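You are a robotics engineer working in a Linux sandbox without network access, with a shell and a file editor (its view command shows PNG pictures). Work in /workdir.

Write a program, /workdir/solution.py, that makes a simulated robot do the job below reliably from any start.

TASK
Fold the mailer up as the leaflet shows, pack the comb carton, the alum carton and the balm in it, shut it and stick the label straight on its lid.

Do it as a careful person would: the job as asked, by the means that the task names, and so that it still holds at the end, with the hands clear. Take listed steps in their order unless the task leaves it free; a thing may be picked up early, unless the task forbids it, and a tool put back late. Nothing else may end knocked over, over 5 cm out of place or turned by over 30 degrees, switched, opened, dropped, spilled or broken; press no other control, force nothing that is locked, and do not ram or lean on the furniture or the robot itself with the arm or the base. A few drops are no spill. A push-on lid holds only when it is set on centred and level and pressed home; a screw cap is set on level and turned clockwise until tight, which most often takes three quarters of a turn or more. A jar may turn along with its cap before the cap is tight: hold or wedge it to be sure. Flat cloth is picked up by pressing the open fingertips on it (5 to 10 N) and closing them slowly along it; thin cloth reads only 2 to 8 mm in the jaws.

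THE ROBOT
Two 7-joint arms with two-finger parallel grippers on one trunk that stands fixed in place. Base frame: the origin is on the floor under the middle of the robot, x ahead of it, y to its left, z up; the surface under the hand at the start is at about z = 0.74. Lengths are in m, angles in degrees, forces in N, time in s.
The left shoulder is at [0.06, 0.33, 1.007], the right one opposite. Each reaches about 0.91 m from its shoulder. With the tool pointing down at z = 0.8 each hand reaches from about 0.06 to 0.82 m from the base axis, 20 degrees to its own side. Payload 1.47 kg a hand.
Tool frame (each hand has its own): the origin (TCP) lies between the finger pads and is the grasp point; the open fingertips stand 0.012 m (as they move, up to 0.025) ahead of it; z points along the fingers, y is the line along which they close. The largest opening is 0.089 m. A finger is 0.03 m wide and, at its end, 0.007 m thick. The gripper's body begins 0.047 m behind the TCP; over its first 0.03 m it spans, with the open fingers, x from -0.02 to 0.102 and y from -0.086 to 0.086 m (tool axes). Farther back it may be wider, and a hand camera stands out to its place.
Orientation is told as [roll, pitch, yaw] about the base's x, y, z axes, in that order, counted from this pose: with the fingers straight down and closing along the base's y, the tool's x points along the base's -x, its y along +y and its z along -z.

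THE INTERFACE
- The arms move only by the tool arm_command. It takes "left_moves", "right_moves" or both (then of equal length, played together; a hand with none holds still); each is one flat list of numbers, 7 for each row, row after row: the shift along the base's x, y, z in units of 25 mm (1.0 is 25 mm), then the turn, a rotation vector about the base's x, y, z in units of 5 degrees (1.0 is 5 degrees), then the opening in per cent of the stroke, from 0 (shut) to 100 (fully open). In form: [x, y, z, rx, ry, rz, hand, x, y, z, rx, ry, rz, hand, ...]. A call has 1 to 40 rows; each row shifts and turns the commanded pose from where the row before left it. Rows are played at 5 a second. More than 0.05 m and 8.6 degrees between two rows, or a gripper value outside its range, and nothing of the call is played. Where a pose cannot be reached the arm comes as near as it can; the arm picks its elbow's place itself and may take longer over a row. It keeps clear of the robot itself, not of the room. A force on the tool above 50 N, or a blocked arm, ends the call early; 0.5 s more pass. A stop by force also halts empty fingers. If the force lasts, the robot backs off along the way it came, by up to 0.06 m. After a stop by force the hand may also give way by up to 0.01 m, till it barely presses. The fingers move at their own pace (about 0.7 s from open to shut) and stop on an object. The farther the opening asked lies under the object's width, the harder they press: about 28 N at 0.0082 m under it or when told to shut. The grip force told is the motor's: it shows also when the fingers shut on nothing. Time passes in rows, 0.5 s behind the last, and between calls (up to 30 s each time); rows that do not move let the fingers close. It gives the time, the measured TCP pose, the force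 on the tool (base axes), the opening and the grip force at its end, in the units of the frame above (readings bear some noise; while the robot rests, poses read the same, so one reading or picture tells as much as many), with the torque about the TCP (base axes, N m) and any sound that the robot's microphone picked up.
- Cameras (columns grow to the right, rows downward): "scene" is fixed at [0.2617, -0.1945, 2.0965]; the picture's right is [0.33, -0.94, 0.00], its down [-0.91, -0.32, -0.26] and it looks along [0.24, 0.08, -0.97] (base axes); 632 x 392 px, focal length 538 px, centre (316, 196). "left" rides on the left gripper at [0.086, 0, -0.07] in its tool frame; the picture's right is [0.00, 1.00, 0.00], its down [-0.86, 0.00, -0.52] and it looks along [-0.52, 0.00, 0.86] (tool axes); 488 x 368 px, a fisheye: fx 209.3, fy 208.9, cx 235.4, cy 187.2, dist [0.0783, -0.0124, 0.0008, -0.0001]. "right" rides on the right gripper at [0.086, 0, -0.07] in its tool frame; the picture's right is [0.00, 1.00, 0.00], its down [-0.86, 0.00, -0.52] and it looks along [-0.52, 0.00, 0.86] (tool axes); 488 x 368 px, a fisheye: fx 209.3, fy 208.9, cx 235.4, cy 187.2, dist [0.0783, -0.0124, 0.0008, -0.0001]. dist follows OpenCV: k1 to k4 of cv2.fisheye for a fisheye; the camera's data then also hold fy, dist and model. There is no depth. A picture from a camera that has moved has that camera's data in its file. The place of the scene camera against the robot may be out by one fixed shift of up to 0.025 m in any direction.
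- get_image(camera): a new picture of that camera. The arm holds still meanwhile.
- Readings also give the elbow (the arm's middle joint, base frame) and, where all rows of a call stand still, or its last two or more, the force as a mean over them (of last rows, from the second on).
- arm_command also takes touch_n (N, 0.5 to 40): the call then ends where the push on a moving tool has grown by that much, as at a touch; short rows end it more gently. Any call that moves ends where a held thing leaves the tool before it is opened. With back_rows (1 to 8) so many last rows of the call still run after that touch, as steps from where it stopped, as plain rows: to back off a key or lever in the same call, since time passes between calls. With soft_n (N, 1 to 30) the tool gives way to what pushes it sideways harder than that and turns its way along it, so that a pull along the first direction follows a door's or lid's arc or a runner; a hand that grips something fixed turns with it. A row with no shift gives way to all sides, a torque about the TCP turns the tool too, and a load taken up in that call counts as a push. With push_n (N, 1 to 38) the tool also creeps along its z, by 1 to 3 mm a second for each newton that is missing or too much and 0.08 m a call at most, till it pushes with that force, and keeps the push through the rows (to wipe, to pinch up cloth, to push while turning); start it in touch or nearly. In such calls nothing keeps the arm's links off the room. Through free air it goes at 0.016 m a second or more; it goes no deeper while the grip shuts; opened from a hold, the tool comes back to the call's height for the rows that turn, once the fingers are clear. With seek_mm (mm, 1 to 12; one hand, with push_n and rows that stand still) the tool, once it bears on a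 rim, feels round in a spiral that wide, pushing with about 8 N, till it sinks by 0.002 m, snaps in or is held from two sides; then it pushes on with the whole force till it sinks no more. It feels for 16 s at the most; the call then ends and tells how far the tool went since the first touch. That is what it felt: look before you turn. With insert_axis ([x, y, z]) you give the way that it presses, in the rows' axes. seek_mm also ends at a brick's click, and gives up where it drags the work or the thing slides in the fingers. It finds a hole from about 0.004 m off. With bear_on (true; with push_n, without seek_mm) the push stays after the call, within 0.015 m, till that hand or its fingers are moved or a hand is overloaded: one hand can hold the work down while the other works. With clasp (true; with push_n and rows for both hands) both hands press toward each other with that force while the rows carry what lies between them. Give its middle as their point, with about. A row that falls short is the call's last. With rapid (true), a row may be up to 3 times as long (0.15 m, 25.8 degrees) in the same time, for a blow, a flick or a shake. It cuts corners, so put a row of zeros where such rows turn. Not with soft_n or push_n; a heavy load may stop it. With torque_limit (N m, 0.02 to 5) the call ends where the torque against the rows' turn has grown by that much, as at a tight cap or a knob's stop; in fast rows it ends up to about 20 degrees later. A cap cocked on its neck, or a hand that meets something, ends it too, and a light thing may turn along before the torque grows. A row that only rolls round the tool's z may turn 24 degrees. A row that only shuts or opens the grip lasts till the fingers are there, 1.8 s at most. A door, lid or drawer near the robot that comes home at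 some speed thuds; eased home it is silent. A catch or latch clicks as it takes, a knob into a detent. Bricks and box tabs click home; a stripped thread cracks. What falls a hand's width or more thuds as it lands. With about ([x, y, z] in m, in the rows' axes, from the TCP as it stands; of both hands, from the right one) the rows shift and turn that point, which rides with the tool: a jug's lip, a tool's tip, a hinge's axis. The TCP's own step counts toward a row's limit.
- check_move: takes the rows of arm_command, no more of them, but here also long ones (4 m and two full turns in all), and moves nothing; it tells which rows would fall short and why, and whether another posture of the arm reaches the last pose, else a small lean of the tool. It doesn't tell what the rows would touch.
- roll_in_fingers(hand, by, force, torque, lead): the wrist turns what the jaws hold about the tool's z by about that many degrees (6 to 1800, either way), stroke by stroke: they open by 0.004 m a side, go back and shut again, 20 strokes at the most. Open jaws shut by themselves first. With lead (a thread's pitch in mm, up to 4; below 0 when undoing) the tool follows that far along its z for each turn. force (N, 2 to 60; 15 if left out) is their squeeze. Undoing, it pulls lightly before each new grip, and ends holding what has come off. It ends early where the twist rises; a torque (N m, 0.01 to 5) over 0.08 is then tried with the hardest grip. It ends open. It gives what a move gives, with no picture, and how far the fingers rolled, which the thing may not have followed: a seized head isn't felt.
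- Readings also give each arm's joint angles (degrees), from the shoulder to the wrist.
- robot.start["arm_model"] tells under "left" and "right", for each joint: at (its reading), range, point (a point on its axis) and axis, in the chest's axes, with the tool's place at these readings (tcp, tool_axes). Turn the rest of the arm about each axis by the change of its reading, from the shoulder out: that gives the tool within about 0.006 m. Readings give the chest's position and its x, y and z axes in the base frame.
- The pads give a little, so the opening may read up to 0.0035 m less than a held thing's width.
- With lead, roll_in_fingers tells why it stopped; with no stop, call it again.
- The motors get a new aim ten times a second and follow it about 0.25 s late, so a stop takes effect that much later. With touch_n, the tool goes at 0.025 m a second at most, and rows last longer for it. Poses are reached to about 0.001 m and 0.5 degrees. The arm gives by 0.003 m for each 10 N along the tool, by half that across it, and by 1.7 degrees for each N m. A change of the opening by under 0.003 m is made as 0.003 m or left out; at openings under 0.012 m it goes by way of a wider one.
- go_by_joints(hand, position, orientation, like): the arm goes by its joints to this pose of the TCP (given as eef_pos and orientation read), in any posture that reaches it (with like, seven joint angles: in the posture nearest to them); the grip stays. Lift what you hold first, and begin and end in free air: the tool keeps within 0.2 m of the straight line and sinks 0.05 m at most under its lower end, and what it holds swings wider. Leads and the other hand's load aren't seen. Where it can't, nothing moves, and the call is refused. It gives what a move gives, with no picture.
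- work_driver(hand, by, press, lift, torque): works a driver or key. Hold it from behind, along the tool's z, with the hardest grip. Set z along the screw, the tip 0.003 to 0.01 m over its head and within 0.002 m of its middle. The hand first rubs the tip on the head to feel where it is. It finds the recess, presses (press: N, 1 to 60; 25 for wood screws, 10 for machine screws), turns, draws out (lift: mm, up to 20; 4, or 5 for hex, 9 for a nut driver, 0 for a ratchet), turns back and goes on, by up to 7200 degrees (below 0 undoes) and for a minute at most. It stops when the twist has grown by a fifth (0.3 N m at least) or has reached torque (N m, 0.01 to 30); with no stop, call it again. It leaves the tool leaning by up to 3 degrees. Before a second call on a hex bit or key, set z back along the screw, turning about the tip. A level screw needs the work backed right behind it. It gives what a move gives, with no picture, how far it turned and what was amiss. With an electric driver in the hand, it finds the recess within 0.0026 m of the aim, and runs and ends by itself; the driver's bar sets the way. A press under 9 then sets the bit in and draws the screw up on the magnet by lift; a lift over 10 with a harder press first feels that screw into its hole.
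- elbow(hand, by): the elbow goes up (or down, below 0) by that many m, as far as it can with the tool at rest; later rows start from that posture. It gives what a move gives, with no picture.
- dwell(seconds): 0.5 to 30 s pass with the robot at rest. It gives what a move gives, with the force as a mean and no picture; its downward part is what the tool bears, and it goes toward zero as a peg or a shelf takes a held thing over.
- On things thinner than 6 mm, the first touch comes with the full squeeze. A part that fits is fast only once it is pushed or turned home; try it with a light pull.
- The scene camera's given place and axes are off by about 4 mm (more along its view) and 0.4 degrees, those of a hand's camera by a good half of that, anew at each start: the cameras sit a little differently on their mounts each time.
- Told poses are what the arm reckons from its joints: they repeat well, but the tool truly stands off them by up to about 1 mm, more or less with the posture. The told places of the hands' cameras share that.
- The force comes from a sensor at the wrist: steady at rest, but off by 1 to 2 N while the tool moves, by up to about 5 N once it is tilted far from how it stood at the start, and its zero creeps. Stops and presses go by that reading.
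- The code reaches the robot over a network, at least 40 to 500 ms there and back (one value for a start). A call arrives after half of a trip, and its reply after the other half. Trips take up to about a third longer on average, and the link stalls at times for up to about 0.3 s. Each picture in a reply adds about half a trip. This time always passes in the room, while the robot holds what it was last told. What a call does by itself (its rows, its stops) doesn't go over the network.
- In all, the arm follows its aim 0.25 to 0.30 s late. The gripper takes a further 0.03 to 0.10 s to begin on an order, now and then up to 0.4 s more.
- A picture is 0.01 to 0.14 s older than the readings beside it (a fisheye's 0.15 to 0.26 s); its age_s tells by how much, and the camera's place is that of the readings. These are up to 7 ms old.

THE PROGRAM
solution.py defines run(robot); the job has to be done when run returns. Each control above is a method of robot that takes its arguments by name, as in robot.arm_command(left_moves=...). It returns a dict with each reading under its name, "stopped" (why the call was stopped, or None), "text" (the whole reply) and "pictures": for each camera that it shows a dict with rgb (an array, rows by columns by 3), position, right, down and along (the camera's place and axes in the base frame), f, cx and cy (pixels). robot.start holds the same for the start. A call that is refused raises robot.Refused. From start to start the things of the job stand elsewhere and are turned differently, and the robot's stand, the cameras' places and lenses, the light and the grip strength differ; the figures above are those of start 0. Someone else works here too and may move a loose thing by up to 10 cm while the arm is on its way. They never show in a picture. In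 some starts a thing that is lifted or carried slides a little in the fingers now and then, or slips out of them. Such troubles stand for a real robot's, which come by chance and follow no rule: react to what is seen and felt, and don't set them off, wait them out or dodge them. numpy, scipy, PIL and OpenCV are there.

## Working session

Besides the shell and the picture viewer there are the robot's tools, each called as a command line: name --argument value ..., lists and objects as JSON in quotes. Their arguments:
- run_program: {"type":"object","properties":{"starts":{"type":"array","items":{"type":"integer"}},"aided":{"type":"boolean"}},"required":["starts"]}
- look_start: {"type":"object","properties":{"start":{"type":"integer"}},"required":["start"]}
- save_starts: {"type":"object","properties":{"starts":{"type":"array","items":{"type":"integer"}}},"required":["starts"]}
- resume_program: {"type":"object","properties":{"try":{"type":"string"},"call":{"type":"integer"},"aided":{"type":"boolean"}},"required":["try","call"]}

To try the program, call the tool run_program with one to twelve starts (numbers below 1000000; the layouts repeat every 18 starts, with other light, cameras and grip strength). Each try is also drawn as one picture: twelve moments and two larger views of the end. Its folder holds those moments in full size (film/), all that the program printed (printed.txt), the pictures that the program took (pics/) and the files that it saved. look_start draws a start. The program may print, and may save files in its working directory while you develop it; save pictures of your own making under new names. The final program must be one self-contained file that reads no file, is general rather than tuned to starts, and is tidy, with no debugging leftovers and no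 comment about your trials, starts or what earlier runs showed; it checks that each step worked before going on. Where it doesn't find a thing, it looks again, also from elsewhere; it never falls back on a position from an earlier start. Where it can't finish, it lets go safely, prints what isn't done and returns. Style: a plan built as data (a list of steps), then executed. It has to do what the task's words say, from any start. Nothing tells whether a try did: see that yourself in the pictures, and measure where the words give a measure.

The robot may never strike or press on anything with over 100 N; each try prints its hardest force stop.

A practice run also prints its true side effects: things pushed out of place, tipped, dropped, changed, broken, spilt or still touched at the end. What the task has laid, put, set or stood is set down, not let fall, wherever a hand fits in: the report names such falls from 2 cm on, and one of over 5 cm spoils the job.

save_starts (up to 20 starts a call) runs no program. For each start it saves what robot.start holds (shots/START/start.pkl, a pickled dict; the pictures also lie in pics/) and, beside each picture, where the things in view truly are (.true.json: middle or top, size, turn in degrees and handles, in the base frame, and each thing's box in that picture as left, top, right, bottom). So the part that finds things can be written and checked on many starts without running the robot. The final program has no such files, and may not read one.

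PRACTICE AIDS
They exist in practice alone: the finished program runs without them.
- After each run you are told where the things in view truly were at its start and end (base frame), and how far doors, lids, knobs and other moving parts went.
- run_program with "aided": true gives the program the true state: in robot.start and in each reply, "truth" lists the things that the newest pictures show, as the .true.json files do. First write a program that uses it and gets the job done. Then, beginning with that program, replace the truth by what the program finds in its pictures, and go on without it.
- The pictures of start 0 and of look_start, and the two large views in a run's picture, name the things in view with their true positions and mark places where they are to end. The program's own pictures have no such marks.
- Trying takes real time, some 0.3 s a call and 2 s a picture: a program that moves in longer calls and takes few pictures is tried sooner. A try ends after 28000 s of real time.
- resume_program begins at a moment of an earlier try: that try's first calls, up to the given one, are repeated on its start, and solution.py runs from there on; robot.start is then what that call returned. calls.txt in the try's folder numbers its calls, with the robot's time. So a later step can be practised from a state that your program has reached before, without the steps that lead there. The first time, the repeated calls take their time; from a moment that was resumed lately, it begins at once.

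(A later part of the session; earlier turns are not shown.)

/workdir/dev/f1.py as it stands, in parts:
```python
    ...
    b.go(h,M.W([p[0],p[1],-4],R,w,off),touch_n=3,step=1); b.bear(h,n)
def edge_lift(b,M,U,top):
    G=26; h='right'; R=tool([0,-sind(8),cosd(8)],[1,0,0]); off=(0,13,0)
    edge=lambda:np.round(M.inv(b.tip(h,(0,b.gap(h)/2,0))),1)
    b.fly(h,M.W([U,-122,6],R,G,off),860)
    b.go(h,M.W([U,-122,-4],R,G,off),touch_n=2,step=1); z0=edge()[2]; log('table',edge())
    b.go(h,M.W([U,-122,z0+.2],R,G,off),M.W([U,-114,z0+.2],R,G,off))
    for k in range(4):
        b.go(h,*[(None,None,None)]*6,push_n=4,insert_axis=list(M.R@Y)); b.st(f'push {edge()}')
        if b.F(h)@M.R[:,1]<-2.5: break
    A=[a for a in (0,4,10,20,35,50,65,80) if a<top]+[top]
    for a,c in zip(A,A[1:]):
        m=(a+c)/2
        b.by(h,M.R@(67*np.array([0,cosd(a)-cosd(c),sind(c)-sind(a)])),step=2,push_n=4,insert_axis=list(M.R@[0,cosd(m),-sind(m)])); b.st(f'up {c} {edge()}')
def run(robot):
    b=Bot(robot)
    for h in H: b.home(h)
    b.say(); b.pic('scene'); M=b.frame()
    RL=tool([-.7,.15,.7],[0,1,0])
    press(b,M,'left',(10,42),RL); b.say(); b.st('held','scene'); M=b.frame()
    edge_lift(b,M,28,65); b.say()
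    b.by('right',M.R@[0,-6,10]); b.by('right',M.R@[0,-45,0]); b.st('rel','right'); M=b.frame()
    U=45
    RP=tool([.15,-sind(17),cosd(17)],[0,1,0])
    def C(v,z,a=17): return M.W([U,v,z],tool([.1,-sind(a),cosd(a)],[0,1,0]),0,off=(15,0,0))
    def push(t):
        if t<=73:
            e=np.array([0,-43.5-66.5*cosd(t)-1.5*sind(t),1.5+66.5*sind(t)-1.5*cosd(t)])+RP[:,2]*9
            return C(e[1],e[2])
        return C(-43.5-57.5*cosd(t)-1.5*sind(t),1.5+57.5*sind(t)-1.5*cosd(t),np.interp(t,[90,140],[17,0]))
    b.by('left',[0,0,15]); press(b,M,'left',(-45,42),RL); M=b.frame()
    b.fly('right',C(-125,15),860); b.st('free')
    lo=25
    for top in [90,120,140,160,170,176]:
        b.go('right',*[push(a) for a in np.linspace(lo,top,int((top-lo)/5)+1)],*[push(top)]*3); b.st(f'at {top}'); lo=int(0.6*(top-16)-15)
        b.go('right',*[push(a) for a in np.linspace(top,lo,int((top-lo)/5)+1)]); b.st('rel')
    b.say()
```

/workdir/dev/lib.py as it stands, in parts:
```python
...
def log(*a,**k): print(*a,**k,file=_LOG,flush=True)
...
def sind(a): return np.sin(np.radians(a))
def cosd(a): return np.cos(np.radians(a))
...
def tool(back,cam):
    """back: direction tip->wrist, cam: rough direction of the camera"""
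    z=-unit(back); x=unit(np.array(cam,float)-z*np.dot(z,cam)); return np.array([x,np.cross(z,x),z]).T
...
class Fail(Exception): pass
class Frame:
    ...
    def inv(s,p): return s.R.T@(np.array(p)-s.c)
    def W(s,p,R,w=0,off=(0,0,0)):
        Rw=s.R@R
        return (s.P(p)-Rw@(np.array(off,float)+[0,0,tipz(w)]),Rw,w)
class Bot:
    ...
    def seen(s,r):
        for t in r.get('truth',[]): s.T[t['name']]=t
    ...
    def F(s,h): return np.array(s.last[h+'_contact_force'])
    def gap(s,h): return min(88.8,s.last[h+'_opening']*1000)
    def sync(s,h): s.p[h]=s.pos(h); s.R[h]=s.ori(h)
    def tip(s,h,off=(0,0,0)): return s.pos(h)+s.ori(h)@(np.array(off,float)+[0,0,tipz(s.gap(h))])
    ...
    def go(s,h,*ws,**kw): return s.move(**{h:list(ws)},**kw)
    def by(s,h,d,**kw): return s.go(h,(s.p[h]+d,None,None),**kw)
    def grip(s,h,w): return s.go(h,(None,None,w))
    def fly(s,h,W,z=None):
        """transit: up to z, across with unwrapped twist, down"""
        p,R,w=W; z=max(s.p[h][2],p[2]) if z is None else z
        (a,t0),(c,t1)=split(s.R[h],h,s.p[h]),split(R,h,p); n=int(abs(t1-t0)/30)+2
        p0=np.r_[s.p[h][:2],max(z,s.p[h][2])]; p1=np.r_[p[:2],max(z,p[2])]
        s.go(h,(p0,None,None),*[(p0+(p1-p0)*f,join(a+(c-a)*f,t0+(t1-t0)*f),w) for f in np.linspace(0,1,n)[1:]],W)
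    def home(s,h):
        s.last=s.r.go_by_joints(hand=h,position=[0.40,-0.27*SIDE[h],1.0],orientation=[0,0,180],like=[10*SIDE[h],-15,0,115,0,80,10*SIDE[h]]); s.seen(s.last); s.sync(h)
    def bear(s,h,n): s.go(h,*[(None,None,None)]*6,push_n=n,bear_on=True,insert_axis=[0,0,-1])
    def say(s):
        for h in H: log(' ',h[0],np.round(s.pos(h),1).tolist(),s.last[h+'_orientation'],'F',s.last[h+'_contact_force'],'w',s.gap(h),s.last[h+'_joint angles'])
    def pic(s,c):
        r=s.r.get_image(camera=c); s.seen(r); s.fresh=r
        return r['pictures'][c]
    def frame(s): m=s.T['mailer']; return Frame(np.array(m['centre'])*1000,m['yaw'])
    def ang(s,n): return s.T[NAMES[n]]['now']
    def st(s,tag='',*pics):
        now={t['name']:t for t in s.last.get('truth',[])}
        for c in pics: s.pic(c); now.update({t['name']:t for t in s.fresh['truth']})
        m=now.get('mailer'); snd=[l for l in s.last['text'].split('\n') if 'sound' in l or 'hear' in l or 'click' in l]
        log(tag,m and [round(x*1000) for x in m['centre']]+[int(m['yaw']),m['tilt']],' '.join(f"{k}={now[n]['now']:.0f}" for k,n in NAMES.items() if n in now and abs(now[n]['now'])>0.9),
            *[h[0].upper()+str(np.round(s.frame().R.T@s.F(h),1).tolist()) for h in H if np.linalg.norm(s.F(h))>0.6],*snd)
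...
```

```bash
cd /workdir; dev/last 1 220
```

```text
/workdir/runs/014_start17
  l [399.7, 270.0, 1000.1] [-0.1, 0.1, 180.0] F [0.1, 0.0, -0.1] w 88.7 [9.8, -25.6, 0.3, 136.1, 0.0, 69.5, 10.0]
  r [400.0, -269.6, 999.9] [-0.3, -0.1, -179.9] F [0.0, -0.3, -0.6] w 88.7 [10.9, -25.4, -0.9, 135.9, 0.0, 69.6, 9.9]
  l [569.1, 17.3, 763.1] [45.5, -5.9, 179.6] F [-6.7, 2.7, 14.8] w 0.0 [12.8, 40.0, 7.9, 104.0, 63.2, 45.3, -29.7]
  r [399.7, -269.5, 1000.2] [-0.3, -0.1, -179.8] F [-0.3, -0.3, -0.2] w 88.7 [10.9, -25.4, -0.9, 135.9, 0.0, 69.6, 9.9]
held [525, 5, 742, -84, 0]  L[-3.4, -6.4, 14.8]
table [  28.1 -122.5    0.3]
push [  28.  -107.8    0.6] [525, 5, 742, -84, 0]  L[-2.0, -4.6, 13.7] R[0.9, -3.2, 0.0]
up 4 [  28.2 -106.8    4.7] [526, 5, 743, -84, 1] bw=1 L[-1.9, -4.3, 15.0] R[1.2, -3.1, -0.8]
up 10 [  28.3 -106.    10.8] [527, 5, 744, -84, 3] fw=1 bw=3 L[-1.4, -3.7, 14.8] R[1.8, -4.6, -0.7]
up 20 [  28.3 -104.3   22.8] [527, 5, 746, -84, 7] fw=4 bw=7 L[-0.9, -2.8, 14.0] R[1.7, -5.8, -0.9]
up 35 [  28.1 -100.3   39. ] [528, 5, 749, -84, 10] fw=10 bw=10 low=1 row=1 L[-1.4, -2.4, 14.0] R[2.6, -7.1, -0.8]
up 50 [ 28.3 -92.7  54.3] [529, 5, 751, -84, 13] fw=19 bw=13 low=2 row=2 L[-1.6, -1.9, 15.1] R[1.5, -9.0, 0.5]
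up 65 [ 27.6 -72.6  65.2] [528, 5, 742, -84, 0] fw=14 L[-1.7, -2.4, 15.3] R[0.4, -0.6, -0.3]
  l [572.1, 17.2, 762.9] [45.9, -5.4, 179.7] F [-2.6, 1.4, 15.3] w 0.0 [12.5, 40.3, 8.1, 103.7, 63.7, 45.1, -30.3]
  r [464.7, -29.1, 831.8] [-8.3, 0.1, 95.9] F [-0.6, -0.5, -0.3] w 25.7 [12.0, 15.2, 26.2, 125.9, -19.5, 34.9, 136.6]
rel [528, 5, 742, -84, 0] fw=14 L[-1.5, -2.2, 15.1] R[0.7, -0.8, -0.9]
free [529, 4, 742, -84, 0] fw=14 L[-3.8, -5.4, 15.1] R[1.2, -0.6, -0.5]
at 90 [529, 4, 742, -84, 0] fw=14 L[-3.0, -4.5, 14.4] R[0.8, -0.5, -0.3]
rel [529, 4, 742, -84, 0] fw=14 L[-2.9, -4.4, 14.4] R[1.4, -0.4, -0.5]
at 120 [529, 4, 742, -84, 0] fw=14 L[-2.5, -4.1, 14.2] R[0.7, -0.3, 0.0]
rel [529, 4, 742, -84, 0] fw=14 L[-2.1, -4.8, 15.7] R[1.0, -0.8, -0.3]
at 140 [529, 4, 742, -84, 0] fw=14 L[-1.5, -4.0, 13.9] R[0.3, -0.5, -0.3]
rel [529, 4, 742, -84, 0] fw=14 L[-2.1, -4.7, 15.7] R[1.0, -0.7, -0.2]
at 160 [529, 4, 742, -84, 0] fw=14 L[-1.4, -4.1, 13.9]
rel [530, 4, 742, -84, 0] fw=14 L[-2.0, -4.7, 15.8] R[1.3, -0.0, -0.1]
at 170 [530, 4, 742, -84, 0] fw=14 L[-1.8, -4.6, 15.7] R[0.4, -0.0, -0.5]
rel [530, 4, 742, -84, 0] fw=14 L[-1.7, -4.5, 15.5] R[1.0, -0.7, 0.0]
at 176 [530, 4, 742, -84, 0] fw=14 L[-1.5, -4.2, 15.5] R[0.7, -0.3, -0.4]
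rel [530, 4, 742, -84, 0] fw=14 L[-1.3, -3.9, 15.2] R[1.1, -0.4, -0.1]
  l [568.8, 71.3, 763.0] [45.8, -5.8, 179.6] F [-4.0, 0.9, 15.2] w 0.0 [7.3, 37.9, 7.2, 107.4, 61.7, 48.5, -33.5]
  r [460.4, -50.5, 816.2] [-6.1, 16.7, -175.7] F [-0.3, -1.1, -0.1] w 0.0 [5.7, 11.9, 27.1, 138.4, -29.6, 15.2, 53.8]
```

```bash
cd /workdir/dev; cat >> lib.py <<'E'
def corner(R,w,d):
    """offset of the fingertip corner that leads in direction d"""
    t=R.T@np.array(d,float); return np.array([15*np.clip(t[0]*30,-1,1),(w/2+7)*np.clip(t[1]*30,-1,1),0])
def press(b,M,h,p,R,n=15,w=0):
    off=corner(R,w,-Z)
    b.fly(h,M.W([p[0],p[1],9],R,w,off),860)
    b.go(h,M.W([p[0],p[1],-4],R,w,off),touch_n=3,step=1); b.bear(h,n)
def need(ok,msg=''):
    if not ok: log('NEED',msg); raise Fail(msg)
E
python - <<'E'
s=open('f1.py').read()
s=s[s.index('def edge_lift'):]
s=s.replace("RL=tool([-.7,.15,.7],[0,1,0])","RL=tool([-.6,.1,.8],[0,1,0])").replace("(10,42)","(10,30)").replace("(-45,42)","(-45,36)")
s=s.replace("M=b.frame()\n    U=45","M=b.frame(); need(b.ang('fw')>22)\n    U=45")
s=s.replace("b.by('left',[0,0,15]); press(b,M,'left',(-45,36),RL)","b.by('left',[0,0,15]); press(b,M,'left',(-45,58),RL)")
open('f1.py','w').write(s)
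E
./mk f1.py
```

```text
(no output)
```

run_program --starts '[17]' --aided true

```text
start 17: the program crashed; ended at 39 s after 20 calls; force stops 0; side effects: order box is still touched; picture: runs/015_start17/film.png
truly, at the start (base frame, m): mailer middle [0.523, 0.006, 0.741], turned -84.0 degrees; comb carton middle [0.725, 0.213, 0.748], turned 43.0 degrees; mailer inside top [0.527, 0.006, 0.743], turned -84.0 degrees; alum carton middle [0.626, 0.296, 0.748], turned 26.0 degrees; balm middle [0.421, 0.208, 0.748], turned -79.0 degrees; label middle [0.534, -0.373, 0.815], turned -97.0 degrees; mailer left inner wall middle [0.505, 0.192, 0.741], turned to -0.0 degrees (shut 90.0, open 0.0); mailer left wall top middle [0.508, 0.157, 0.741], turned to -0.0 degrees (shut 90.0, open 0.0); mailer left outer wall middle [0.512, 0.121, 0.741], turned to -0.0 degrees (shut 90.0, open 0.0); mailer left front ear middle [0.44, 0.097, 0.741], turned to -0.0 degrees (shut 90.0, open 0.0); mailer left back ear middle [0.587, 0.112, 0.741], turned to 0.0 degrees (shut 90.0, open 0.0); mailer right front ear middle [0.459, -0.1, 0.741], turned to -0.0 degrees (shut 90.0, open 0.0); mailer front wall middle [0.448, -0.002, 0.741], turned to 0.0 degrees (shut 90.0, open 0.0); mailer left lid wing middle [0.662, 0.116, 0.741], turned to 0.0 degrees (shut 90.0, open 0.0); mailer right outer wall middle [0.535, -0.109, 0.741], turned to -0.0 degrees (shut 90.0, open 0.0); mailer right wall top middle [0.539, -0.145, 0.741], turned to -0.0 degrees (shut 90.0, open 0.0)
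truly, at the end (base frame, m): mailer middle [0.527, 0.005, 0.741], turned -84.0 degrees; comb carton middle [0.725, 0.213, 0.748], turned 43.0 degrees; mailer inside top [0.531, 0.005, 0.743], turned -84.0 degrees; alum carton middle [0.626, 0.296, 0.748], turned 26.0 degrees; balm middle [0.421, 0.208, 0.748], turned -79.0 degrees; label middle [0.534, -0.373, 0.815], turned -97.0 degrees; mailer back wall middle [0.603, 0.013, 0.742], turned to 0.1 degrees (shut 90.0, open 0.0); mailer front wall middle [0.452, -0.003, 0.742], turned to 0.0 degrees (shut 90.0, open 0.0); mailer right front ear middle [0.463, -0.101, 0.742], turned to 0.0 degrees (shut 90.0, open 0.0); mailer right back ear middle [0.611, -0.086, 0.742], turned to 0.0 degrees (shut 90.0, open 0.0); mailer left back ear middle [0.59, 0.111, 0.742], turned to 0.0 degrees (shut 90.0, open 0.0); mailer right outer wall middle [0.539, -0.111, 0.742], turned to 0.0 degrees (shut 90.0, open 0.0); mailer left outer wall middle [0.515, 0.12, 0.742], turned to 0.0 degrees (shut 90.0, open 0.0); mailer lid middle [0.676, 0.02, 0.742], turned to -0.0 degrees (shut 90.0, open 0.0); mailer left front ear middle [0.443, 0.095, 0.742], turned to 0.0 degrees (shut 90.0, open 0.0); mailer right wall top middle [0.543, -0.146, 0.742], turned to -0.0 degrees (shut 90.0, open 0.0)
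truly, parts that move: mailer left inner wall turns from 90 (shut) to 0 (open) degrees: -0 at the start, -0 to -0 on the way, -0 at the end; mailer left wall top turns from 90 (shut) to 0 (open) degrees: -0 at the start, -0 to -0 on the way, -0 at the end; mailer left outer wall turns from 90 (shut) to 0 (open) degrees: -0 at the start, -0 to -0 on the way, 0 at the end; mailer left front ear turns from 90 (shut) to 0 (open) degrees: -0 at the start, -0 to -0 on the way, 0 at the end; mailer left back ear turns from 90 (shut) to 0 (open) degrees: 0 at the start, 0 to 0 on the way, 0 at the end; mailer right front ear turns from 90 (shut) to 0 (open) degrees: -0 at the start, -0 to -0 on the way, 0 at the end; mailer front wall turns from 90 (shut) to 0 (open) degrees: 0 at the start, 0 to 7.8 on the way, 0 at the end; mailer left lid wing turns from 90 (shut) to 0 (open) degrees: 0 at the start, 0 to 0 on the way, 0 at the end
Traceback (most recent call last):
  File "solution.py", line 126, in run
    b.by('right',M.R@[0,-6,10]); b.by('right',M.R@[0,-45,0]); b.st('rel','right'); M=b.frame(); need(b.ang('fw')>22)
                                                                                                ~~~~^^^^^^^^^^^^^^^^
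  File "solution.py", line 105, in need
    if not ok: log('NEED',msg); raise Fail(msg)
                                ^^^^^^^^^^^^^^^
<run_path>.Fail
```

```bash
cd /workdir; dev/last 1 220
```

```text
/workdir/runs/015_start17
  l [399.7, 270.0, 1000.1] [-0.1, 0.1, 180.0] F [0.1, 0.0, -0.1] w 88.7 [9.8, -25.6, 0.3, 136.1, 0.0, 69.5, 10.0]
  r [400.0, -269.6, 999.9] [-0.3, -0.1, -179.9] F [0.0, -0.3, -0.6] w 88.7 [10.9, -25.4, -0.9, 135.9, 0.0, 69.6, 9.9]
  l [541.5, 7.3, 763.5] [37.4, -4.1, -177.4] F [-6.0, 3.7, 14.6] w 0.0 [15.6, 34.7, 11.2, 111.5, 58.4, 33.8, -21.7]
  r [399.7, -269.5, 1000.2] [-0.3, -0.1, -179.8] F [-0.1, -0.1, -0.5] w 88.7 [10.9, -25.4, -0.9, 135.9, 0.0, 69.6, 9.9]
held [525, 5, 741, -84, 0]  L[-4.3, -5.6, 14.6]
table [  27.7 -122.5    0.6]
push [  28.3 -107.5    0.8] [525, 5, 741, -84, 0]  L[-2.1, -4.5, 15.0] R[0.7, -3.7, 0.4]
up 4 [  28.7 -107.     4.5] [526, 5, 741, -84, 0] fw=3 L[-1.8, -3.8, 14.4] R[0.7, -3.0, -1.2]
up 10 [  28.8 -105.6   10.9] [526, 5, 742, -84, 0] fw=8 L[-1.1, -2.5, 13.9] R[1.1, -4.4, -1.7]
up 20 [ 28.  -98.   23.2] [527, 5, 741, -84, 0]  L[-1.0, -2.2, 13.8] R[0.7, -0.5, -0.6]
up 35 [ 28.2 -79.3  33.2] [527, 5, 741, -84, 0]  L[-2.5, -3.5, 15.8] R[0.7, -0.4, -0.4]
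up 50 [ 28.7 -59.7  38.1] [527, 5, 741, -84, 0]  L[-2.7, -3.5, 16.0] R[0.4, -0.6, -0.4]
up 65 [ 27.5 -38.2  36.6] [527, 5, 741, -84, 0]  L[-2.2, -3.2, 15.7] R[0.7, -0.5, -0.5]
  l [543.7, 6.5, 763.3] [37.6, -3.8, -177.4] F [-3.4, 1.9, 15.7] w 0.0 [15.5, 35.0, 11.3, 111.1, 58.6, 33.6, -22.1]
  r [499.1, -25.4, 803.1] [-8.0, -0.1, 96.1] F [-0.4, -0.7, -0.5] w 25.7 [12.6, 23.6, 23.5, 119.5, -23.6, 33.6, 136.9]
rel [527, 5, 741, -84, 0]  L[-0.9, -1.2, 14.6] R[0.5, -0.5, -0.4]
NEED 
```

```bash
cd /workdir/dev; cat > f1.py <<'E'
def edge_lift(b,M,U,top,N=10):
    G=26; h='right'; R=tool([0,-sind(3),cosd(3)],[1,0,0]); off=(0,13,0)
    edge=lambda:np.round(M.inv(b.tip(h,(0,b.gap(h)/2,0))),1)
    b.fly(h,M.W([U,-120,6],R,G,off),860)
    b.go(h,M.W([U,-120,-4],R,G,off),touch_n=2,step=1); z0=edge()[2]; log('table',edge())
    b.go(h,M.W([U,-120,z0],R,G,off),M.W([U,-114,z0],R,G,off))
    for k in range(4):
        b.go(h,*[(None,None,None)]*6,push_n=N,insert_axis=list(M.R@Y)); b.st(f'push {edge()}')
        if b.F(h)@M.R[:,1]<-0.6*N: break
    A=[0,8,16,24,top]
    for a,c in zip(A,A[1:]):
        m=(a+c)/2
        b.by(h,M.R@(67*np.array([0,cosd(a)-cosd(c),sind(c)-sind(a)])),step=3,push_n=N,insert_axis=list(M.R@[0,cosd(m),-sind(m)])); b.st(f'up {c} {edge()}')
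def run(robot):
    b=Bot(robot)
    for h in H: b.home(h)
    b.pic('scene'); M=b.frame()
    RL=tool([-.6,.1,.8],[0,1,0])
    press(b,M,'left',(15,30),RL,25); b.st('held','scene'); M=b.frame()
    edge_lift(b,M,28,40)
    b.by('right',M.R@[0,-6,0]); b.by('right',M.R@[0,-35,0]); b.st('rel','right'); M=b.frame(); need(b.ang('fw')>8)
    U=40
    def C(v,z,a): return M.W([U,v,z],tool([.1,-sind(a),cosd(a)],[0,1,0]),0,off=(15,0,0))
    def push(t): return C(-43.5-57.5*cosd(t)-1.5*sind(t),1.5+57.5*sind(t)-1.5*cosd(t),np.interp(t,[0,40,90,140],[60,55,15,0]))
    b.by('left',[0,0,15]); press(b,M,'left',(-25,36),RL,25); M=b.frame()
    R=tool([0,-sind(35),cosd(35)],[1,0,0])
    b.go('right',M.W([U,-125,6],R,26,(0,13,0)),M.W([U,-107,6],R,26,(0,13,0))); b.st('under')
    for t in (20,30,45,60,75):
        b.go('right',M.W([U,-43.5-66.5*cosd(t)+4,66.5*sind(t)-6],R,26,(0,13,0)),*[(None,None,None)]*3); b.st(f'at {t}')
    b.by('right',M.R@[0,-65,-20]); b.st('rel'); need(b.ang('fw')>25)
    b.fly('right',C(-125,20,35),860); b.st('free'); lo=30
    for top in [90,120,140,160,170,176]:
        b.go('right',*[push(a) for a in np.linspace(lo,top,int((top-lo)/5)+1)],*[push(top)]*3); b.st(f'at {top}'); lo=int(0.6*(top-16)-15)
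        b.go('right',*[push(a) for a in np.linspace(top,lo,int((top-lo)/5)+1)],*[push(lo)]*3); b.st('rel')
    b.say()
E
./mk f1.py
```

```text
(no output)
```

run_program --starts '[17]' --aided true

```text
start 17: the program crashed; ended at 36 s after 19 calls; force stops 0; side effects: order box is still touched; picture: runs/016_start17/film.png
truly, at the start (base frame, m): mailer middle [0.523, 0.006, 0.741], turned -84.0 degrees; comb carton middle [0.725, 0.213, 0.748], turned 43.0 degrees; mailer inside top [0.527, 0.006, 0.743], turned -84.0 degrees; alum carton middle [0.626, 0.296, 0.748], turned 26.0 degrees; balm middle [0.421, 0.208, 0.748], turned -79.0 degrees; label middle [0.534, -0.373, 0.815], turned -97.0 degrees; mailer left inner wall middle [0.505, 0.192, 0.741], turned to -0.0 degrees (shut 90.0, open 0.0); mailer left wall top middle [0.508, 0.157, 0.741], turned to -0.0 degrees (shut 90.0, open 0.0); mailer left outer wall middle [0.512, 0.121, 0.741], turned to -0.0 degrees (shut 90.0, open 0.0); mailer left front ear middle [0.44, 0.097, 0.741], turned to -0.0 degrees (shut 90.0, open 0.0); mailer left back ear middle [0.587, 0.112, 0.741], turned to 0.0 degrees (shut 90.0, open 0.0); mailer right front ear middle [0.459, -0.1, 0.741], turned to -0.0 degrees (shut 90.0, open 0.0); mailer front wall middle [0.448, -0.002, 0.741], turned to 0.0 degrees (shut 90.0, open 0.0); mailer left lid wing middle [0.662, 0.116, 0.741], turned to 0.0 degrees (shut 90.0, open 0.0); mailer right outer wall middle [0.535, -0.109, 0.741], turned to -0.0 degrees (shut 90.0, open 0.0); mailer right wall top middle [0.539, -0.145, 0.741], turned to -0.0 degrees (shut 90.0, open 0.0)
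truly, at the end (base frame, m): mailer middle [0.528, 0.004, 0.741], turned -84.0 degrees; comb carton middle [0.725, 0.213, 0.748], turned 43.0 degrees; mailer inside top [0.532, 0.005, 0.743], turned -84.0 degrees; alum carton middle [0.626, 0.296, 0.748], turned 26.0 degrees; balm middle [0.421, 0.208, 0.748], turned -79.0 degrees; label middle [0.534, -0.373, 0.815], turned -97.0 degrees; mailer back wall middle [0.604, 0.012, 0.741], turned to 0.0 degrees (shut 90.0, open 0.0); mailer front wall middle [0.453, -0.003, 0.742], turned to 0.0 degrees (shut 90.0, open 0.0); mailer right front ear middle [0.464, -0.101, 0.742], turned to 0.0 degrees (shut 90.0, open 0.0); mailer right back ear middle [0.612, -0.086, 0.742], turned to 0.0 degrees (shut 90.0, open 0.0); mailer right outer wall middle [0.54, -0.111, 0.741], turned to 0.0 degrees (shut 90.0, open 0.0); mailer left back ear middle [0.592, 0.11, 0.742], turned to 0.0 degrees (shut 90.0, open 0.0); mailer left outer wall middle [0.516, 0.12, 0.741], turned to 0.0 degrees (shut 90.0, open 0.0); mailer lid middle [0.678, 0.02, 0.742], turned to 0.0 degrees (shut 90.0, open 0.0); mailer left front ear middle [0.444, 0.095, 0.742], turned to 0.0 degrees (shut 90.0, open 0.0); mailer right wall top middle [0.544, -0.147, 0.742], turned to -0.0 degrees (shut 90.0, open 0.0)
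truly, parts that move: mailer left inner wall turns from 90 (shut) to 0 (open) degrees: -0 at the start, -0 to -0 on the way, -0 at the end; mailer left wall top turns from 90 (shut) to 0 (open) degrees: -0 at the start, -0 to -0 on the way, -0 at the end; mailer left outer wall turns from 90 (shut) to 0 (open) degrees: -0 at the start, -0 to -0 on the way, 0 at the end; mailer left front ear turns from 90 (shut) to 0 (open) degrees: -0 at the start, -0 to -0 on the way, 0 at the end; mailer left back ear turns from 90 (shut) to 0 (open) degrees: 0 at the start, 0 to 0 on the way, 0 at the end; mailer right front ear turns from 90 (shut) to 0 (open) degrees: -0 at the start, -0 to -0 on the way, 0 at the end; mailer front wall turns from 90 (shut) to 0 (open) degrees: 0 at the start, 0 to 0 on the way, 0 at the end; mailer left lid wing turns from 90 (shut) to 0 (open) degrees: 0 at the start, 0 to 0 on the way, 0 at the end
Traceback (most recent call last):
  File "solution.py", line 126, in run
    b.by('right',M.R@[0,-6,0]); b.by('right',M.R@[0,-35,0]); b.st('rel','right'); M=b.frame(); need(b.ang('fw')>8)
                                                                                               ~~~~^^^^^^^^^^^^^^^
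  File "solution.py", line 105, in need
    if not ok: log('NEED',msg); raise Fail(msg)
                                ^^^^^^^^^^^^^^^
<run_path>.Fail
```

```bash
cd /workdir; dev/last 1 220
```

```text
/workdir/runs/016_start17
held [525, 5, 741, -84, 0]  L[-6.1, -8.5, 24.2]
table [  28.2 -120.7    1.4]
push [ 27.5 -97.9   2.9] [525, 5, 741, -84, 0]  L[-5.1, -7.2, 23.5] R[0.2, -3.3, 4.3]
push [ 28.  -91.7   2.8] [526, 5, 741, -84, 0]  L[-4.9, -6.7, 24.4] R[1.2, -7.2, 6.9]
up 8 [ 28.2 -75.7  10. ] [526, 5, 741, -84, 0]  L[-4.9, -6.9, 24.7]
up 16 [ 27.9 -57.7  15.7] [526, 5, 741, -84, 0]  L[-4.9, -6.9, 24.8] R[0.6, -0.5, -0.1]
up 24 [ 27.7 -47.1  21.1] [527, 4, 741, -84, 0]  L[-4.0, -5.5, 24.1]
up 40 [ 28.3 -32.6  27. ] [528, 4, 741, -84, 0]  L[-2.9, -2.3, 24.7] R[1.4, -8.7, -4.0]
rel [528, 4, 741, -84, 0]  L[-3.6, -4.2, 24.5]
NEED 
```

```bash
cd /workdir/dev; python - <<'E'
s=open('f1.py').read()
a=s.index("    b.fly(h,M.W([U,-120,6]"); c=s.index("    for k in range(4)")
s=s[:a]+"""    b.fly(h,M.W([U,-118,3],R,G,off),860)
    b.go(h,*[(None,None,None)]*8,push_n=4,insert_axis=[0,0,-1]); b.st(f'table {edge()}')
    b.go(h,*[(None,None,None)]*3); b.st(f'still {edge()}')
    b.by(h,M.R@[0,5,-0.5]); b.st(f'near {edge()}')
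"""+s[c:]
s=s.replace("sind(3),cosd(3)","sind(2),cosd(2)").replace("< -0.6*N","<-0.7*N")
s=s.replace("b.st(f'up {c} {edge()}')","b.st(f'up {c} {edge()}'); need(b.ang('fw')>c/3)")
open('f1.py','w').write(s)
E
./mk f1.py
```

```text
(no output)
```

resume_program --try "016_start17" --call 2 --aided true

```text
start 17: the program crashed; ended at 30 s after 13 calls; force stops 0; side effects: order box is still touched; picture: runs/017_start17/film.png
truly, at the start (base frame, m): mailer middle [0.523, 0.006, 0.741], turned -84.0 degrees; comb carton middle [0.725, 0.213, 0.748], turned 43.0 degrees; mailer inside top [0.527, 0.006, 0.743], turned -84.0 degrees; alum carton middle [0.626, 0.296, 0.748], turned 26.0 degrees; balm middle [0.421, 0.208, 0.748], turned -79.0 degrees; label middle [0.534, -0.373, 0.815], turned -97.0 degrees; mailer left inner wall middle [0.505, 0.192, 0.741], turned to -0.0 degrees (shut 90.0, open 0.0); mailer left wall top middle [0.508, 0.157, 0.741], turned to -0.0 degrees (shut 90.0, open 0.0); mailer left outer wall middle [0.512, 0.121, 0.741], turned to -0.0 degrees (shut 90.0, open 0.0); mailer left front ear middle [0.44, 0.097, 0.741], turned to -0.0 degrees (shut 90.0, open 0.0); mailer left back ear middle [0.587, 0.112, 0.741], turned to 0.0 degrees (shut 90.0, open 0.0); mailer right front ear middle [0.459, -0.1, 0.741], turned to -0.0 degrees (shut 90.0, open 0.0); mailer front wall middle [0.448, -0.002, 0.741], turned to 0.0 degrees (shut 90.0, open 0.0); mailer left lid wing middle [0.662, 0.116, 0.741], turned to 0.0 degrees (shut 90.0, open 0.0); mailer right outer wall middle [0.535, -0.109, 0.741], turned to -0.0 degrees (shut 90.0, open 0.0); mailer right wall top middle [0.539, -0.145, 0.741], turned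 to -0.0 degrees (shut 90.0, open 0.0)
truly, at the end (base frame, m): mailer middle [0.528, 0.004, 0.741], turned -84.0 degrees; comb carton middle [0.725, 0.213, 0.748], turned 43.0 degrees; mailer inside top [0.532, 0.004, 0.743], turned -84.0 degrees; alum carton middle [0.626, 0.296, 0.748], turned 26.0 degrees; balm middle [0.421, 0.208, 0.748], turned -79.0 degrees; label middle [0.534, -0.373, 0.815], turned -97.0 degrees; mailer front wall middle [0.453, -0.004, 0.742], turned to 0.9 degrees (shut 90.0, open 0.0); mailer back wall middle [0.604, 0.012, 0.741], turned to 0.1 degrees (shut 90.0, open 0.0); mailer right front ear middle [0.464, -0.102, 0.742], turned to 0.0 degrees (shut 90.0, open 0.0); mailer right back ear middle [0.612, -0.086, 0.742], turned to 0.0 degrees (shut 90.0, open 0.0); mailer right outer wall middle [0.54, -0.111, 0.742], turned to 0.1 degrees (shut 90.0, open 0.0); mailer left back ear middle [0.591, 0.11, 0.742], turned to 0.0 degrees (shut 90.0, open 0.0); mailer left outer wall middle [0.516, 0.119, 0.742], turned to 0.1 degrees (shut 90.0, open 0.0); mailer left front ear middle [0.444, 0.094, 0.742], turned to 0.0 degrees (shut 90.0, open 0.0); mailer lid middle [0.678, 0.02, 0.742], turned to -0.0 degrees (shut 90.0, open 0.0); mailer right wall top middle [0.544, -0.147, 0.742], turned to -0.0 degrees (shut 90.0, open 0.0)
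truly, parts that move: mailer left inner wall turns from 90 (shut) to 0 (open) degrees: -0 at the start, -0 to -0 on the way, -0 at the end; mailer left wall top turns from 90 (shut) to 0 (open) degrees: -0 at the start, -0 to -0 on the way, -0 at the end; mailer left outer wall turns from 90 (shut) to 0 (open) degrees: -0 at the start, -0 to 0.1 on the way, 0.1 at the end; mailer left front ear turns from 90 (shut) to 0 (open) degrees: -0 at the start, -0 to -0 on the way, 0 at the end; mailer left back ear turns from 90 (shut) to 0 (open) degrees: 0 at the start, 0 to 0 on the way, 0 at the end; mailer right front ear turns from 90 (shut) to 0 (open) degrees: -0 at the start, -0 to -0 on the way, 0 at the end; mailer front wall turns from 90 (shut) to 0 (open) degrees: 0 at the start, 0 to 0.9 on the way, 0.9 at the end; mailer left lid wing turns from 90 (shut) to 0 (open) degrees: 0 at the start, 0 to 0 on the way, 0 at the end
Traceback (most recent call last):
  File "solution.py", line 126, in run
    edge_lift(b,M,28,40)
    ~~~~~~~~~^^^^^^^^^^^
  File "solution.py", line 119, in edge_lift
    b.by(h,M.R@(67*np.array([0,cosd(a)-cosd(c),sind(c)-sind(a)])),step=3,push_n=N,insert_axis=list(M.R@[0,cosd(m),-sind(m)])); b.st(f'up {c} {edge()}'); need(b.ang('fw')>c/3)
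    ~~~~^^^^^^^^^^^^^^^^^^^^^^^^^^^^^^^^^^^^^^^^^^^^^^^^^^^^^^^^^^^^^^^^^^^^^^^^^^^^^^^^^^^^^^^^^^^^^^^^^^^^^^^^^^^^^^^^^^^^^
  File "solution.py", line 70, in by
    def by(s,h,d,**kw): return s.go(h,(s.p[h]+d,None,None),**kw)
                               ~~~~^^^^^^^^^^^^^^^^^^^^^^^^^^^^^
  File "solution.py", line 69, in go
    def go(s,h,*ws,**kw): return s.move(**{h:list(ws)},**kw)
                                 ~~~~~~^^^^^^^^^^^^^^^^^^^^^
  File "solution.py", line 61, in move
    if 'touch_n' not in kw: log('STOP',s.last['stopped'][:200]); s.say(); raise Fail()
                                                                          ^^^^^^^^^^^^
<run_path>.Fail
```

```bash
cd /workdir; dev/last 1 220
```

```text
/workdir/runs/017_start17
held [526, 5, 741, -84, 0]  L[-6.1, -7.7, 25.3] R[0.3, -0.5, -0.4]
table [  28.6 -116.4    1.1] [526, 5, 741, -84, 0]  L[-5.5, -6.8, 24.7] R[1.4, -1.0, 4.3]
still [  28.6 -116.4    1.1] [526, 5, 741, -84, 0]  L[-5.3, -6.7, 24.8] R[1.4, -0.9, 4.3]
near [  28.6 -112.7    0.2] [526, 5, 741, -84, 0]  L[-5.8, -7.2, 25.4] R[0.5, -1.0, 3.2]
push [ 2.80e+01 -1.09e+02  1.00e-01] [526, 4, 741, -84, 0]  L[-4.6, -5.7, 24.1] R[1.4, -9.1, 7.7]
STOP stopped in row 4 (right hand): the held thing left the tool; the commanded pose is now the measured one
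  l [546.4, 1.2, 763.3] [37.8, -3.6, -177.6] F [-4.9, 3.0, 24.9] w 0.0 [15.4, 35.7, 11.9, 110.2, 58.2, 33.3, -21.7]
  r [435.8, -34.1, 769.9] [-1.3, 0.0, 96.2] F [-0.4, -0.6, -0.5] w 25.7 [15.9, 21.9, 22.0, 127.2, -16.4, 32.3, 134.1]
```

```bash
cd /workdir/dev; python - <<'E'
s=open('f1.py').read()
s=s.replace("G=26; h='right'; R=tool([0,-sind(2),cosd(2)],[1,0,0]); off=(0,13,0)","G=50; h='right'; R=tool([0,-sind(5),cosd(5)],[1,0,0]); off=(0,25,0)")
s=s.replace("np.round(M.inv(b.tip(h,(0,b.gap(h)/2,0))),1)","np.round(M.inv(b.tip(h,(0,b.gap(h)/2,0))),1).tolist()")
s=s.replace("    b.go(h,*[(None,None,None)]*3); b.st(f'still {edge()}')\n","")
s=s.replace("    for h in H: b.home(h)\n","    if robot.start['time']<1:\n        for h in H: b.home(h)\n")
open('f1.py','w').write(s)
s=open('lib.py').read()
s+='''def run(robot):
    try: main(Bot(robot),robot)
    except Fail: log('FAILED')
'''
open('lib.py','w').write(s)
s=open('f1.py').read().replace("def run(robot):\n    b=Bot(robot)\n","def main(b,robot):\n")
open('f1.py','w').write(s)
E
./mk f1.py
```

```text
(no output)
```

resume_program --try "016_start17" --call 2 --aided true

```text
start 17: the program ran to its end; ended at 36 s after 17 calls; force stops 0; side effects: order box is still touched; picture: runs/018_start17/film.png
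truly, at the start (base frame, m): mailer middle [0.523, 0.006, 0.741], turned -84.0 degrees; comb carton middle [0.725, 0.213, 0.748], turned 43.0 degrees; mailer inside top [0.527, 0.006, 0.743], turned -84.0 degrees; alum carton middle [0.626, 0.296, 0.748], turned 26.0 degrees; balm middle [0.421, 0.208, 0.748], turned -79.0 degrees; label middle [0.534, -0.373, 0.815], turned -97.0 degrees; mailer left inner wall middle [0.505, 0.192, 0.741], turned to -0.0 degrees (shut 90.0, open 0.0); mailer left wall top middle [0.508, 0.157, 0.741], turned to -0.0 degrees (shut 90.0, open 0.0); mailer left outer wall middle [0.512, 0.121, 0.741], turned to -0.0 degrees (shut 90.0, open 0.0); mailer left front ear middle [0.44, 0.097, 0.741], turned to -0.0 degrees (shut 90.0, open 0.0); mailer left back ear middle [0.587, 0.112, 0.741], turned to 0.0 degrees (shut 90.0, open 0.0); mailer right front ear middle [0.459, -0.1, 0.741], turned to -0.0 degrees (shut 90.0, open 0.0); mailer front wall middle [0.448, -0.002, 0.741], turned to 0.0 degrees (shut 90.0, open 0.0); mailer left lid wing middle [0.662, 0.116, 0.741], turned to 0.0 degrees (shut 90.0, open 0.0); mailer right outer wall middle [0.535, -0.109, 0.741], turned to -0.0 degrees (shut 90.0, open 0.0); mailer right wall top middle [0.539, -0.145, 0.741], turned to -0.0 degrees (shut 90.0, open 0.0)
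truly, at the end (base frame, m): mailer middle [0.527, 0.005, 0.741], turned -84.0 degrees; comb carton middle [0.725, 0.213, 0.748], turned 43.0 degrees; mailer inside top [0.531, 0.006, 0.743], turned -84.0 degrees; alum carton middle [0.626, 0.296, 0.748], turned 26.0 degrees; balm middle [0.421, 0.208, 0.748], turned -79.0 degrees; label middle [0.534, -0.373, 0.815], turned -97.0 degrees; mailer back wall middle [0.603, 0.013, 0.742], turned to 0.0 degrees (shut 90.0, open 0.0); mailer front wall middle [0.453, -0.003, 0.748], turned to 12.5 degrees (shut 90.0, open 0.0); mailer right front ear middle [0.464, -0.101, 0.748], turned to 0.0 degrees (shut 90.0, open 0.0); mailer right back ear middle [0.611, -0.085, 0.742], turned to 0.1 degrees (shut 90.0, open 0.0); mailer right outer wall middle [0.539, -0.11, 0.742], turned to 0.1 degrees (shut 90.0, open 0.0); mailer left back ear middle [0.59, 0.111, 0.742], turned to 0.0 degrees (shut 90.0, open 0.0); mailer left outer wall middle [0.515, 0.121, 0.742], turned to 0.0 degrees (shut 90.0, open 0.0); mailer lid middle [0.677, 0.021, 0.742], turned to 0.0 degrees (shut 90.0, open 0.0); mailer left front ear middle [0.443, 0.096, 0.748], turned to -0.0 degrees (shut 90.0, open 0.0); mailer right wall top middle [0.543, -0.146, 0.742], turned to -0.0 degrees (shut 90.0, open 0.0)
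truly, parts that move: mailer left inner wall turns from 90 (shut) to 0 (open) degrees: -0 at the start, -0 to -0 on the way, -0 at the end; mailer left wall top turns from 90 (shut) to 0 (open) degrees: -0 at the start, -0 to -0 on the way, -0 at the end; mailer left outer wall turns from 90 (shut) to 0 (open) degrees: -0 at the start, -0 to -0 on the way, 0 at the end; mailer left front ear turns from 90 (shut) to 0 (open) degrees: -0 at the start, -0 to -0 on the way, -0 at the end; mailer left back ear turns from 90 (shut) to 0 (open) degrees: 0 at the start, 0 to 0 on the way, 0 at the end; mailer right front ear turns from 90 (shut) to 0 (open) degrees: -0 at the start, -0 to -0 on the way, 0 at the end; mailer front wall turns from 90 (shut) to 0 (open) degrees: 0 at the start, 0 to 36.5 on the way, 12.5 at the end; mailer left lid wing turns from 90 (shut) to 0 (open) degrees: 0 at the start, 0 to 0 on the way, 0 at the end
```

```bash
cd /workdir; dev/last 1 220
```

```text
/workdir/runs/018_start17
held [525, 5, 741, -84, 0]  L[-6.2, -8.7, 24.5]
table [27.0, -117.2, 0.2] [525, 5, 741, -84, 0]  L[-5.1, -7.3, 23.6] R[0.8, -0.8, 4.8]
near [26.5, -114.9, 0.1] [525, 5, 741, -84, 0]  L[-6.9, -9.0, 25.9] R[1.3, -4.2, 6.6]
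push [26.3, -107.8, 0.1] [525, 5, 741, -84, 0]  L[-6.2, -8.6, 25.5] R[1.1, -6.9, 7.8]
up 8 [27.7, -105.4, 3.9] [528, 4, 741, -84, 0] fw=3 L[-2.8, -4.0, 23.0] R[0.4, -6.7, -0.9]
up 16 [28.4, -102.8, 10.9] [529, 4, 741, -84, 0] fw=10 L[-1.9, -2.2, 23.7] R[1.9, -9.8, -1.0]
up 24 [28.5, -99.5, 19.5] [530, 4, 741, -84, 0] fw=18 L[-1.2, -0.8, 23.9] R[2.8, -10.9, -1.1]
up 40 [28.4, -88.9, 38.7] [531, 4, 741, -84, 0] fw=36 L[-0.9, 0.5, 23.6] R[2.8, -10.7, 3.3]
rel [531, 4, 741, -84, 0] fw=12 L[-1.0, 0.0, 24.1] R[0.2, -0.5, -0.7]
SHORT left 13.8 0.5 []
  l [543.6, 2.8, 764.4] [37.4, -4.0, -177.2] F [1.2, -0.4, 4.9] w 0.0 [15.5, 35.0, 11.8, 111.0, 58.0, 33.3, -20.9]
  r [428.8, -32.5, 803.6] [-5.1, 0.0, 96.1] F [-0.6, -0.3, -0.7] w 49.9 [17.0, 14.7, 22.3, 131.0, -15.7, 32.0, 135.5]
FAILED
```

```bash
cd /workdir/dev
python - <<'E'
s=open('lib.py').read()
s=s.replace("    def grip(s","""    def leave(s,h,d):
        s.last=s.r.arm_command(**{h+'_moves':[float(x) for x in [*(np.array(d)/25/3),0,0,0,min(100,s.w[h]/.888)]*3]}); s.seen(s.last); s.sync(h)
    def grip(s""")
open('lib.py','w').write(s)
s=open('f1.py').read()
s=s.replace("b.by('right',M.R@[0,-6,0]); b.by('right',M.R@[0,-35,0]);","b.leave('right',M.R@[0,-35,-10]);")
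s=s.replace("b.by('left',[0,0,15]); press(b,M,'left',(-25,36),RL,25)","b.leave('left',[0,0,30]); press(b,M,'left',(-25,36),RL,25)")
s=s.replace("b.go('right',M.W([U,-125,6],R,26,(0,13,0)),","b.go('right',M.W([U,-125,20],R,26,(0,13,0)),M.W([U,-125,6],R,26,(0,13,0)),")
open('f1.py','w').write(s)
E
./mk f1.py
```

```text
(no output)
```

resume_program --try "016_start17" --call 2 --aided true

```text
start 17: the program ran to its end; ended at 100 s after 36 calls; force stops 0; side effects: order box is still touched; order box front is still touched; picture: runs/019_start17/film.png
truly, at the start (base frame, m): mailer middle [0.523, 0.006, 0.741], turned -84.0 degrees; comb carton middle [0.725, 0.213, 0.748], turned 43.0 degrees; mailer inside top [0.527, 0.006, 0.743], turned -84.0 degrees; alum carton middle [0.626, 0.296, 0.748], turned 26.0 degrees; balm middle [0.421, 0.208, 0.748], turned -79.0 degrees; label middle [0.534, -0.373, 0.815], turned -97.0 degrees; mailer left inner wall middle [0.505, 0.192, 0.741], turned to -0.0 degrees (shut 90.0, open 0.0); mailer left wall top middle [0.508, 0.157, 0.741], turned to -0.0 degrees (shut 90.0, open 0.0); mailer left outer wall middle [0.512, 0.121, 0.741], turned to -0.0 degrees (shut 90.0, open 0.0); mailer left front ear middle [0.44, 0.097, 0.741], turned to -0.0 degrees (shut 90.0, open 0.0); mailer left back ear middle [0.587, 0.112, 0.741], turned to 0.0 degrees (shut 90.0, open 0.0); mailer right front ear middle [0.459, -0.1, 0.741], turned to -0.0 degrees (shut 90.0, open 0.0); mailer front wall middle [0.448, -0.002, 0.741], turned to 0.0 degrees (shut 90.0, open 0.0); mailer left lid wing middle [0.662, 0.116, 0.741], turned to 0.0 degrees (shut 90.0, open 0.0); mailer right outer wall middle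 [0.535, -0.109, 0.741], turned to -0.0 degrees (shut 90.0, open 0.0); mailer right wall top middle [0.539, -0.145, 0.741], turned to -0.0 degrees (shut 90.0, open 0.0)
truly, at the end (base frame, m): mailer middle [0.533, 0.004, 0.741], turned -82.0 degrees; comb carton middle [0.725, 0.213, 0.748], turned 43.0 degrees; mailer inside top [0.537, 0.004, 0.743], turned -82.0 degrees; alum carton middle [0.626, 0.296, 0.748], turned 26.0 degrees; balm middle [0.421, 0.208, 0.748], turned -79.0 degrees; label middle [0.534, -0.373, 0.815], turned -97.0 degrees; mailer front wall middle [0.519, 0.002, 0.756], turned to 153.7 degrees (shut 90.0, open 0.0); mailer right front ear middle [0.523, -0.089, 0.769], turned to -53.7 degrees (shut 90.0, open 0.0); mailer back wall middle [0.609, 0.014, 0.741], turned to 0.1 degrees (shut 90.0, open 0.0); mailer left front ear middle [0.499, 0.091, 0.769], turned to -53.7 degrees (shut 90.0, open 0.0); mailer left back ear middle [0.594, 0.111, 0.742], turned to 0.1 degrees (shut 90.0, open 0.0); mailer right outer wall middle [0.548, -0.111, 0.742], turned to 0.1 degrees (shut 90.0, open 0.0); mailer left outer wall middle [0.518, 0.119, 0.742], turned to 0.1 degrees (shut 90.0, open 0.0); mailer right back ear middle [0.62, -0.084, 0.742], turned to 0.1 degrees (shut 90.0, open 0.0); mailer right wall top middle [0.553, -0.147, 0.742], turned to -0.0 degrees (shut 90.0, open 0.0); mailer left wall top middle [0.513, 0.154, 0.742], turned to -0.0 degrees (shut 90.0, open 0.0)
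truly, parts that move: mailer left inner wall turns from 90 (shut) to 0 (open) degrees: -0 at the start, -0 to -0 on the way, -0 at the end; mailer left wall top turns from 90 (shut) to 0 (open) degrees: -0 at the start, -0 to -0 on the way, -0 at the end; mailer left outer wall turns from 90 (shut) to 0 (open) degrees: -0 at the start, -0 to 0.3 on the way, 0.1 at the end; mailer left front ear turns from 90 (shut) to 0 (open) degrees: -0 at the start, -53.7 to -0 on the way, -53.7 at the end; mailer left back ear turns from 90 (shut) to 0 (open) degrees: 0 at the start, 0 to 0.1 on the way, 0.1 at the end; mailer right front ear turns from 90 (shut) to 0 (open) degrees: -0 at the start, -53.7 to -0 on the way, -53.7 at the end; mailer front wall turns from 90 (shut) to 0 (open) degrees: 0 at the start, 0 to 153.7 on the way, 153.7 at the end; mailer left lid wing turns from 90 (shut) to 0 (open) degrees: 0 at the start, 0 to 0 on the way, 0 at the end
```

```bash
cd /workdir; dev/last 1 220 | tail -n +9
```

```text
up 40 [28.6, -88.9, 38.8] [531, 4, 741, -84, 0] fw=37 L[-1.9, -0.5, 24.3] R[3.2, -10.6, 3.4]
rel [531, 4, 741, -84, 0] fw=13 L[-2.2, -1.1, 25.0] R[0.3, -0.2, -0.5]
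under [528, 5, 741, -84, 0] fw=13 L[-4.8, -8.3, 25.3] R[1.5, -1.1, 0.1]
at 20 [528, 5, 741, -84, 0] fw=17 L[-4.4, -7.8, 24.7] R[2.5, -2.6, -1.0]
at 30 [529, 5, 742, -84, 0] fw=26 L[-4.1, -7.2, 24.5] R[2.7, -2.9, -1.7]
at 45 [530, 4, 742, -84, 1] fw=39 bw=1 L[-3.0, -5.4, 24.0] R[2.5, -4.2, -1.6]
at 60 [530, 4, 742, -84, 1] fw=55 bw=1 L[-2.6, -4.9, 23.8] R[1.7, -4.2, -1.8]
at 75 [530, 4, 742, -84, 0] fw=74 L[-3.9, -5.9, 25.4] R[1.2, -3.2, -1.0]
rel [530, 4, 741, -84, 0] fw=36 L[-4.0, -5.6, 25.3] R[0.9, -1.0, -0.3]
free [530, 4, 741, -84, 0] fw=36 L[-3.2, -5.4, 24.8] R[1.3, -0.6, 0.1]
at 90 [531, 4, 742, -83, 1] fw=85 L[-2.7, -4.2, 24.7] R[1.4, -3.0, -0.5]
rel [531, 4, 741, -83, 0] fw=43 L[-2.6, -3.9, 24.4] R[2.2, -1.1, 0.1]
at 120 [531, 4, 741, -83, 0] fw=116 L[-2.2, -3.6, 24.0] R[0.1, -2.1, 2.3]
rel [531, 4, 741, -83, 0] fw=60 L[-2.2, -3.4, 23.9] R[2.4, -1.2, 0.2]
at 140 [531, 4, 741, -83, 0] fw=137 lfe=-4 rfe=-4 L[-1.8, -3.1, 23.6] R[0.6, -3.1, 3.7]
rel [531, 4, 741, -83, 0] fw=72 lfe=-1 rfe=-1 L[-1.8, -3.1, 25.1] R[1.5, -0.9, 0.0]
at 160 [532, 4, 741, -83, 0] fw=152 lfe=-48 rfe=-48 L[-1.3, -2.3, 24.4] R[2.7, -8.7, 11.4]
rel [532, 4, 741, -83, 0] fw=83 lfe=-22 rfe=-22 L[-1.7, -2.9, 25.1] R[1.6, -0.7, 0.1]
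SHORT right 13.2 0.5 []
  l [557.9, 40.0, 763.3] [37.8, -3.3, -177.3] F [0.2, 1.1, 24.2] w 0.0 [11.4, 35.0, 11.1, 111.0, 57.2, 35.8, -24.4]
  r [528.2, -36.9, 790.2] [-5.8, 0.5, -173.9] F [-20.0, -9.4, 28.9] w 0.0 [24.9, 28.1, 6.0, 111.4, 3.8, 37.9, 21.1]
FAILED
```

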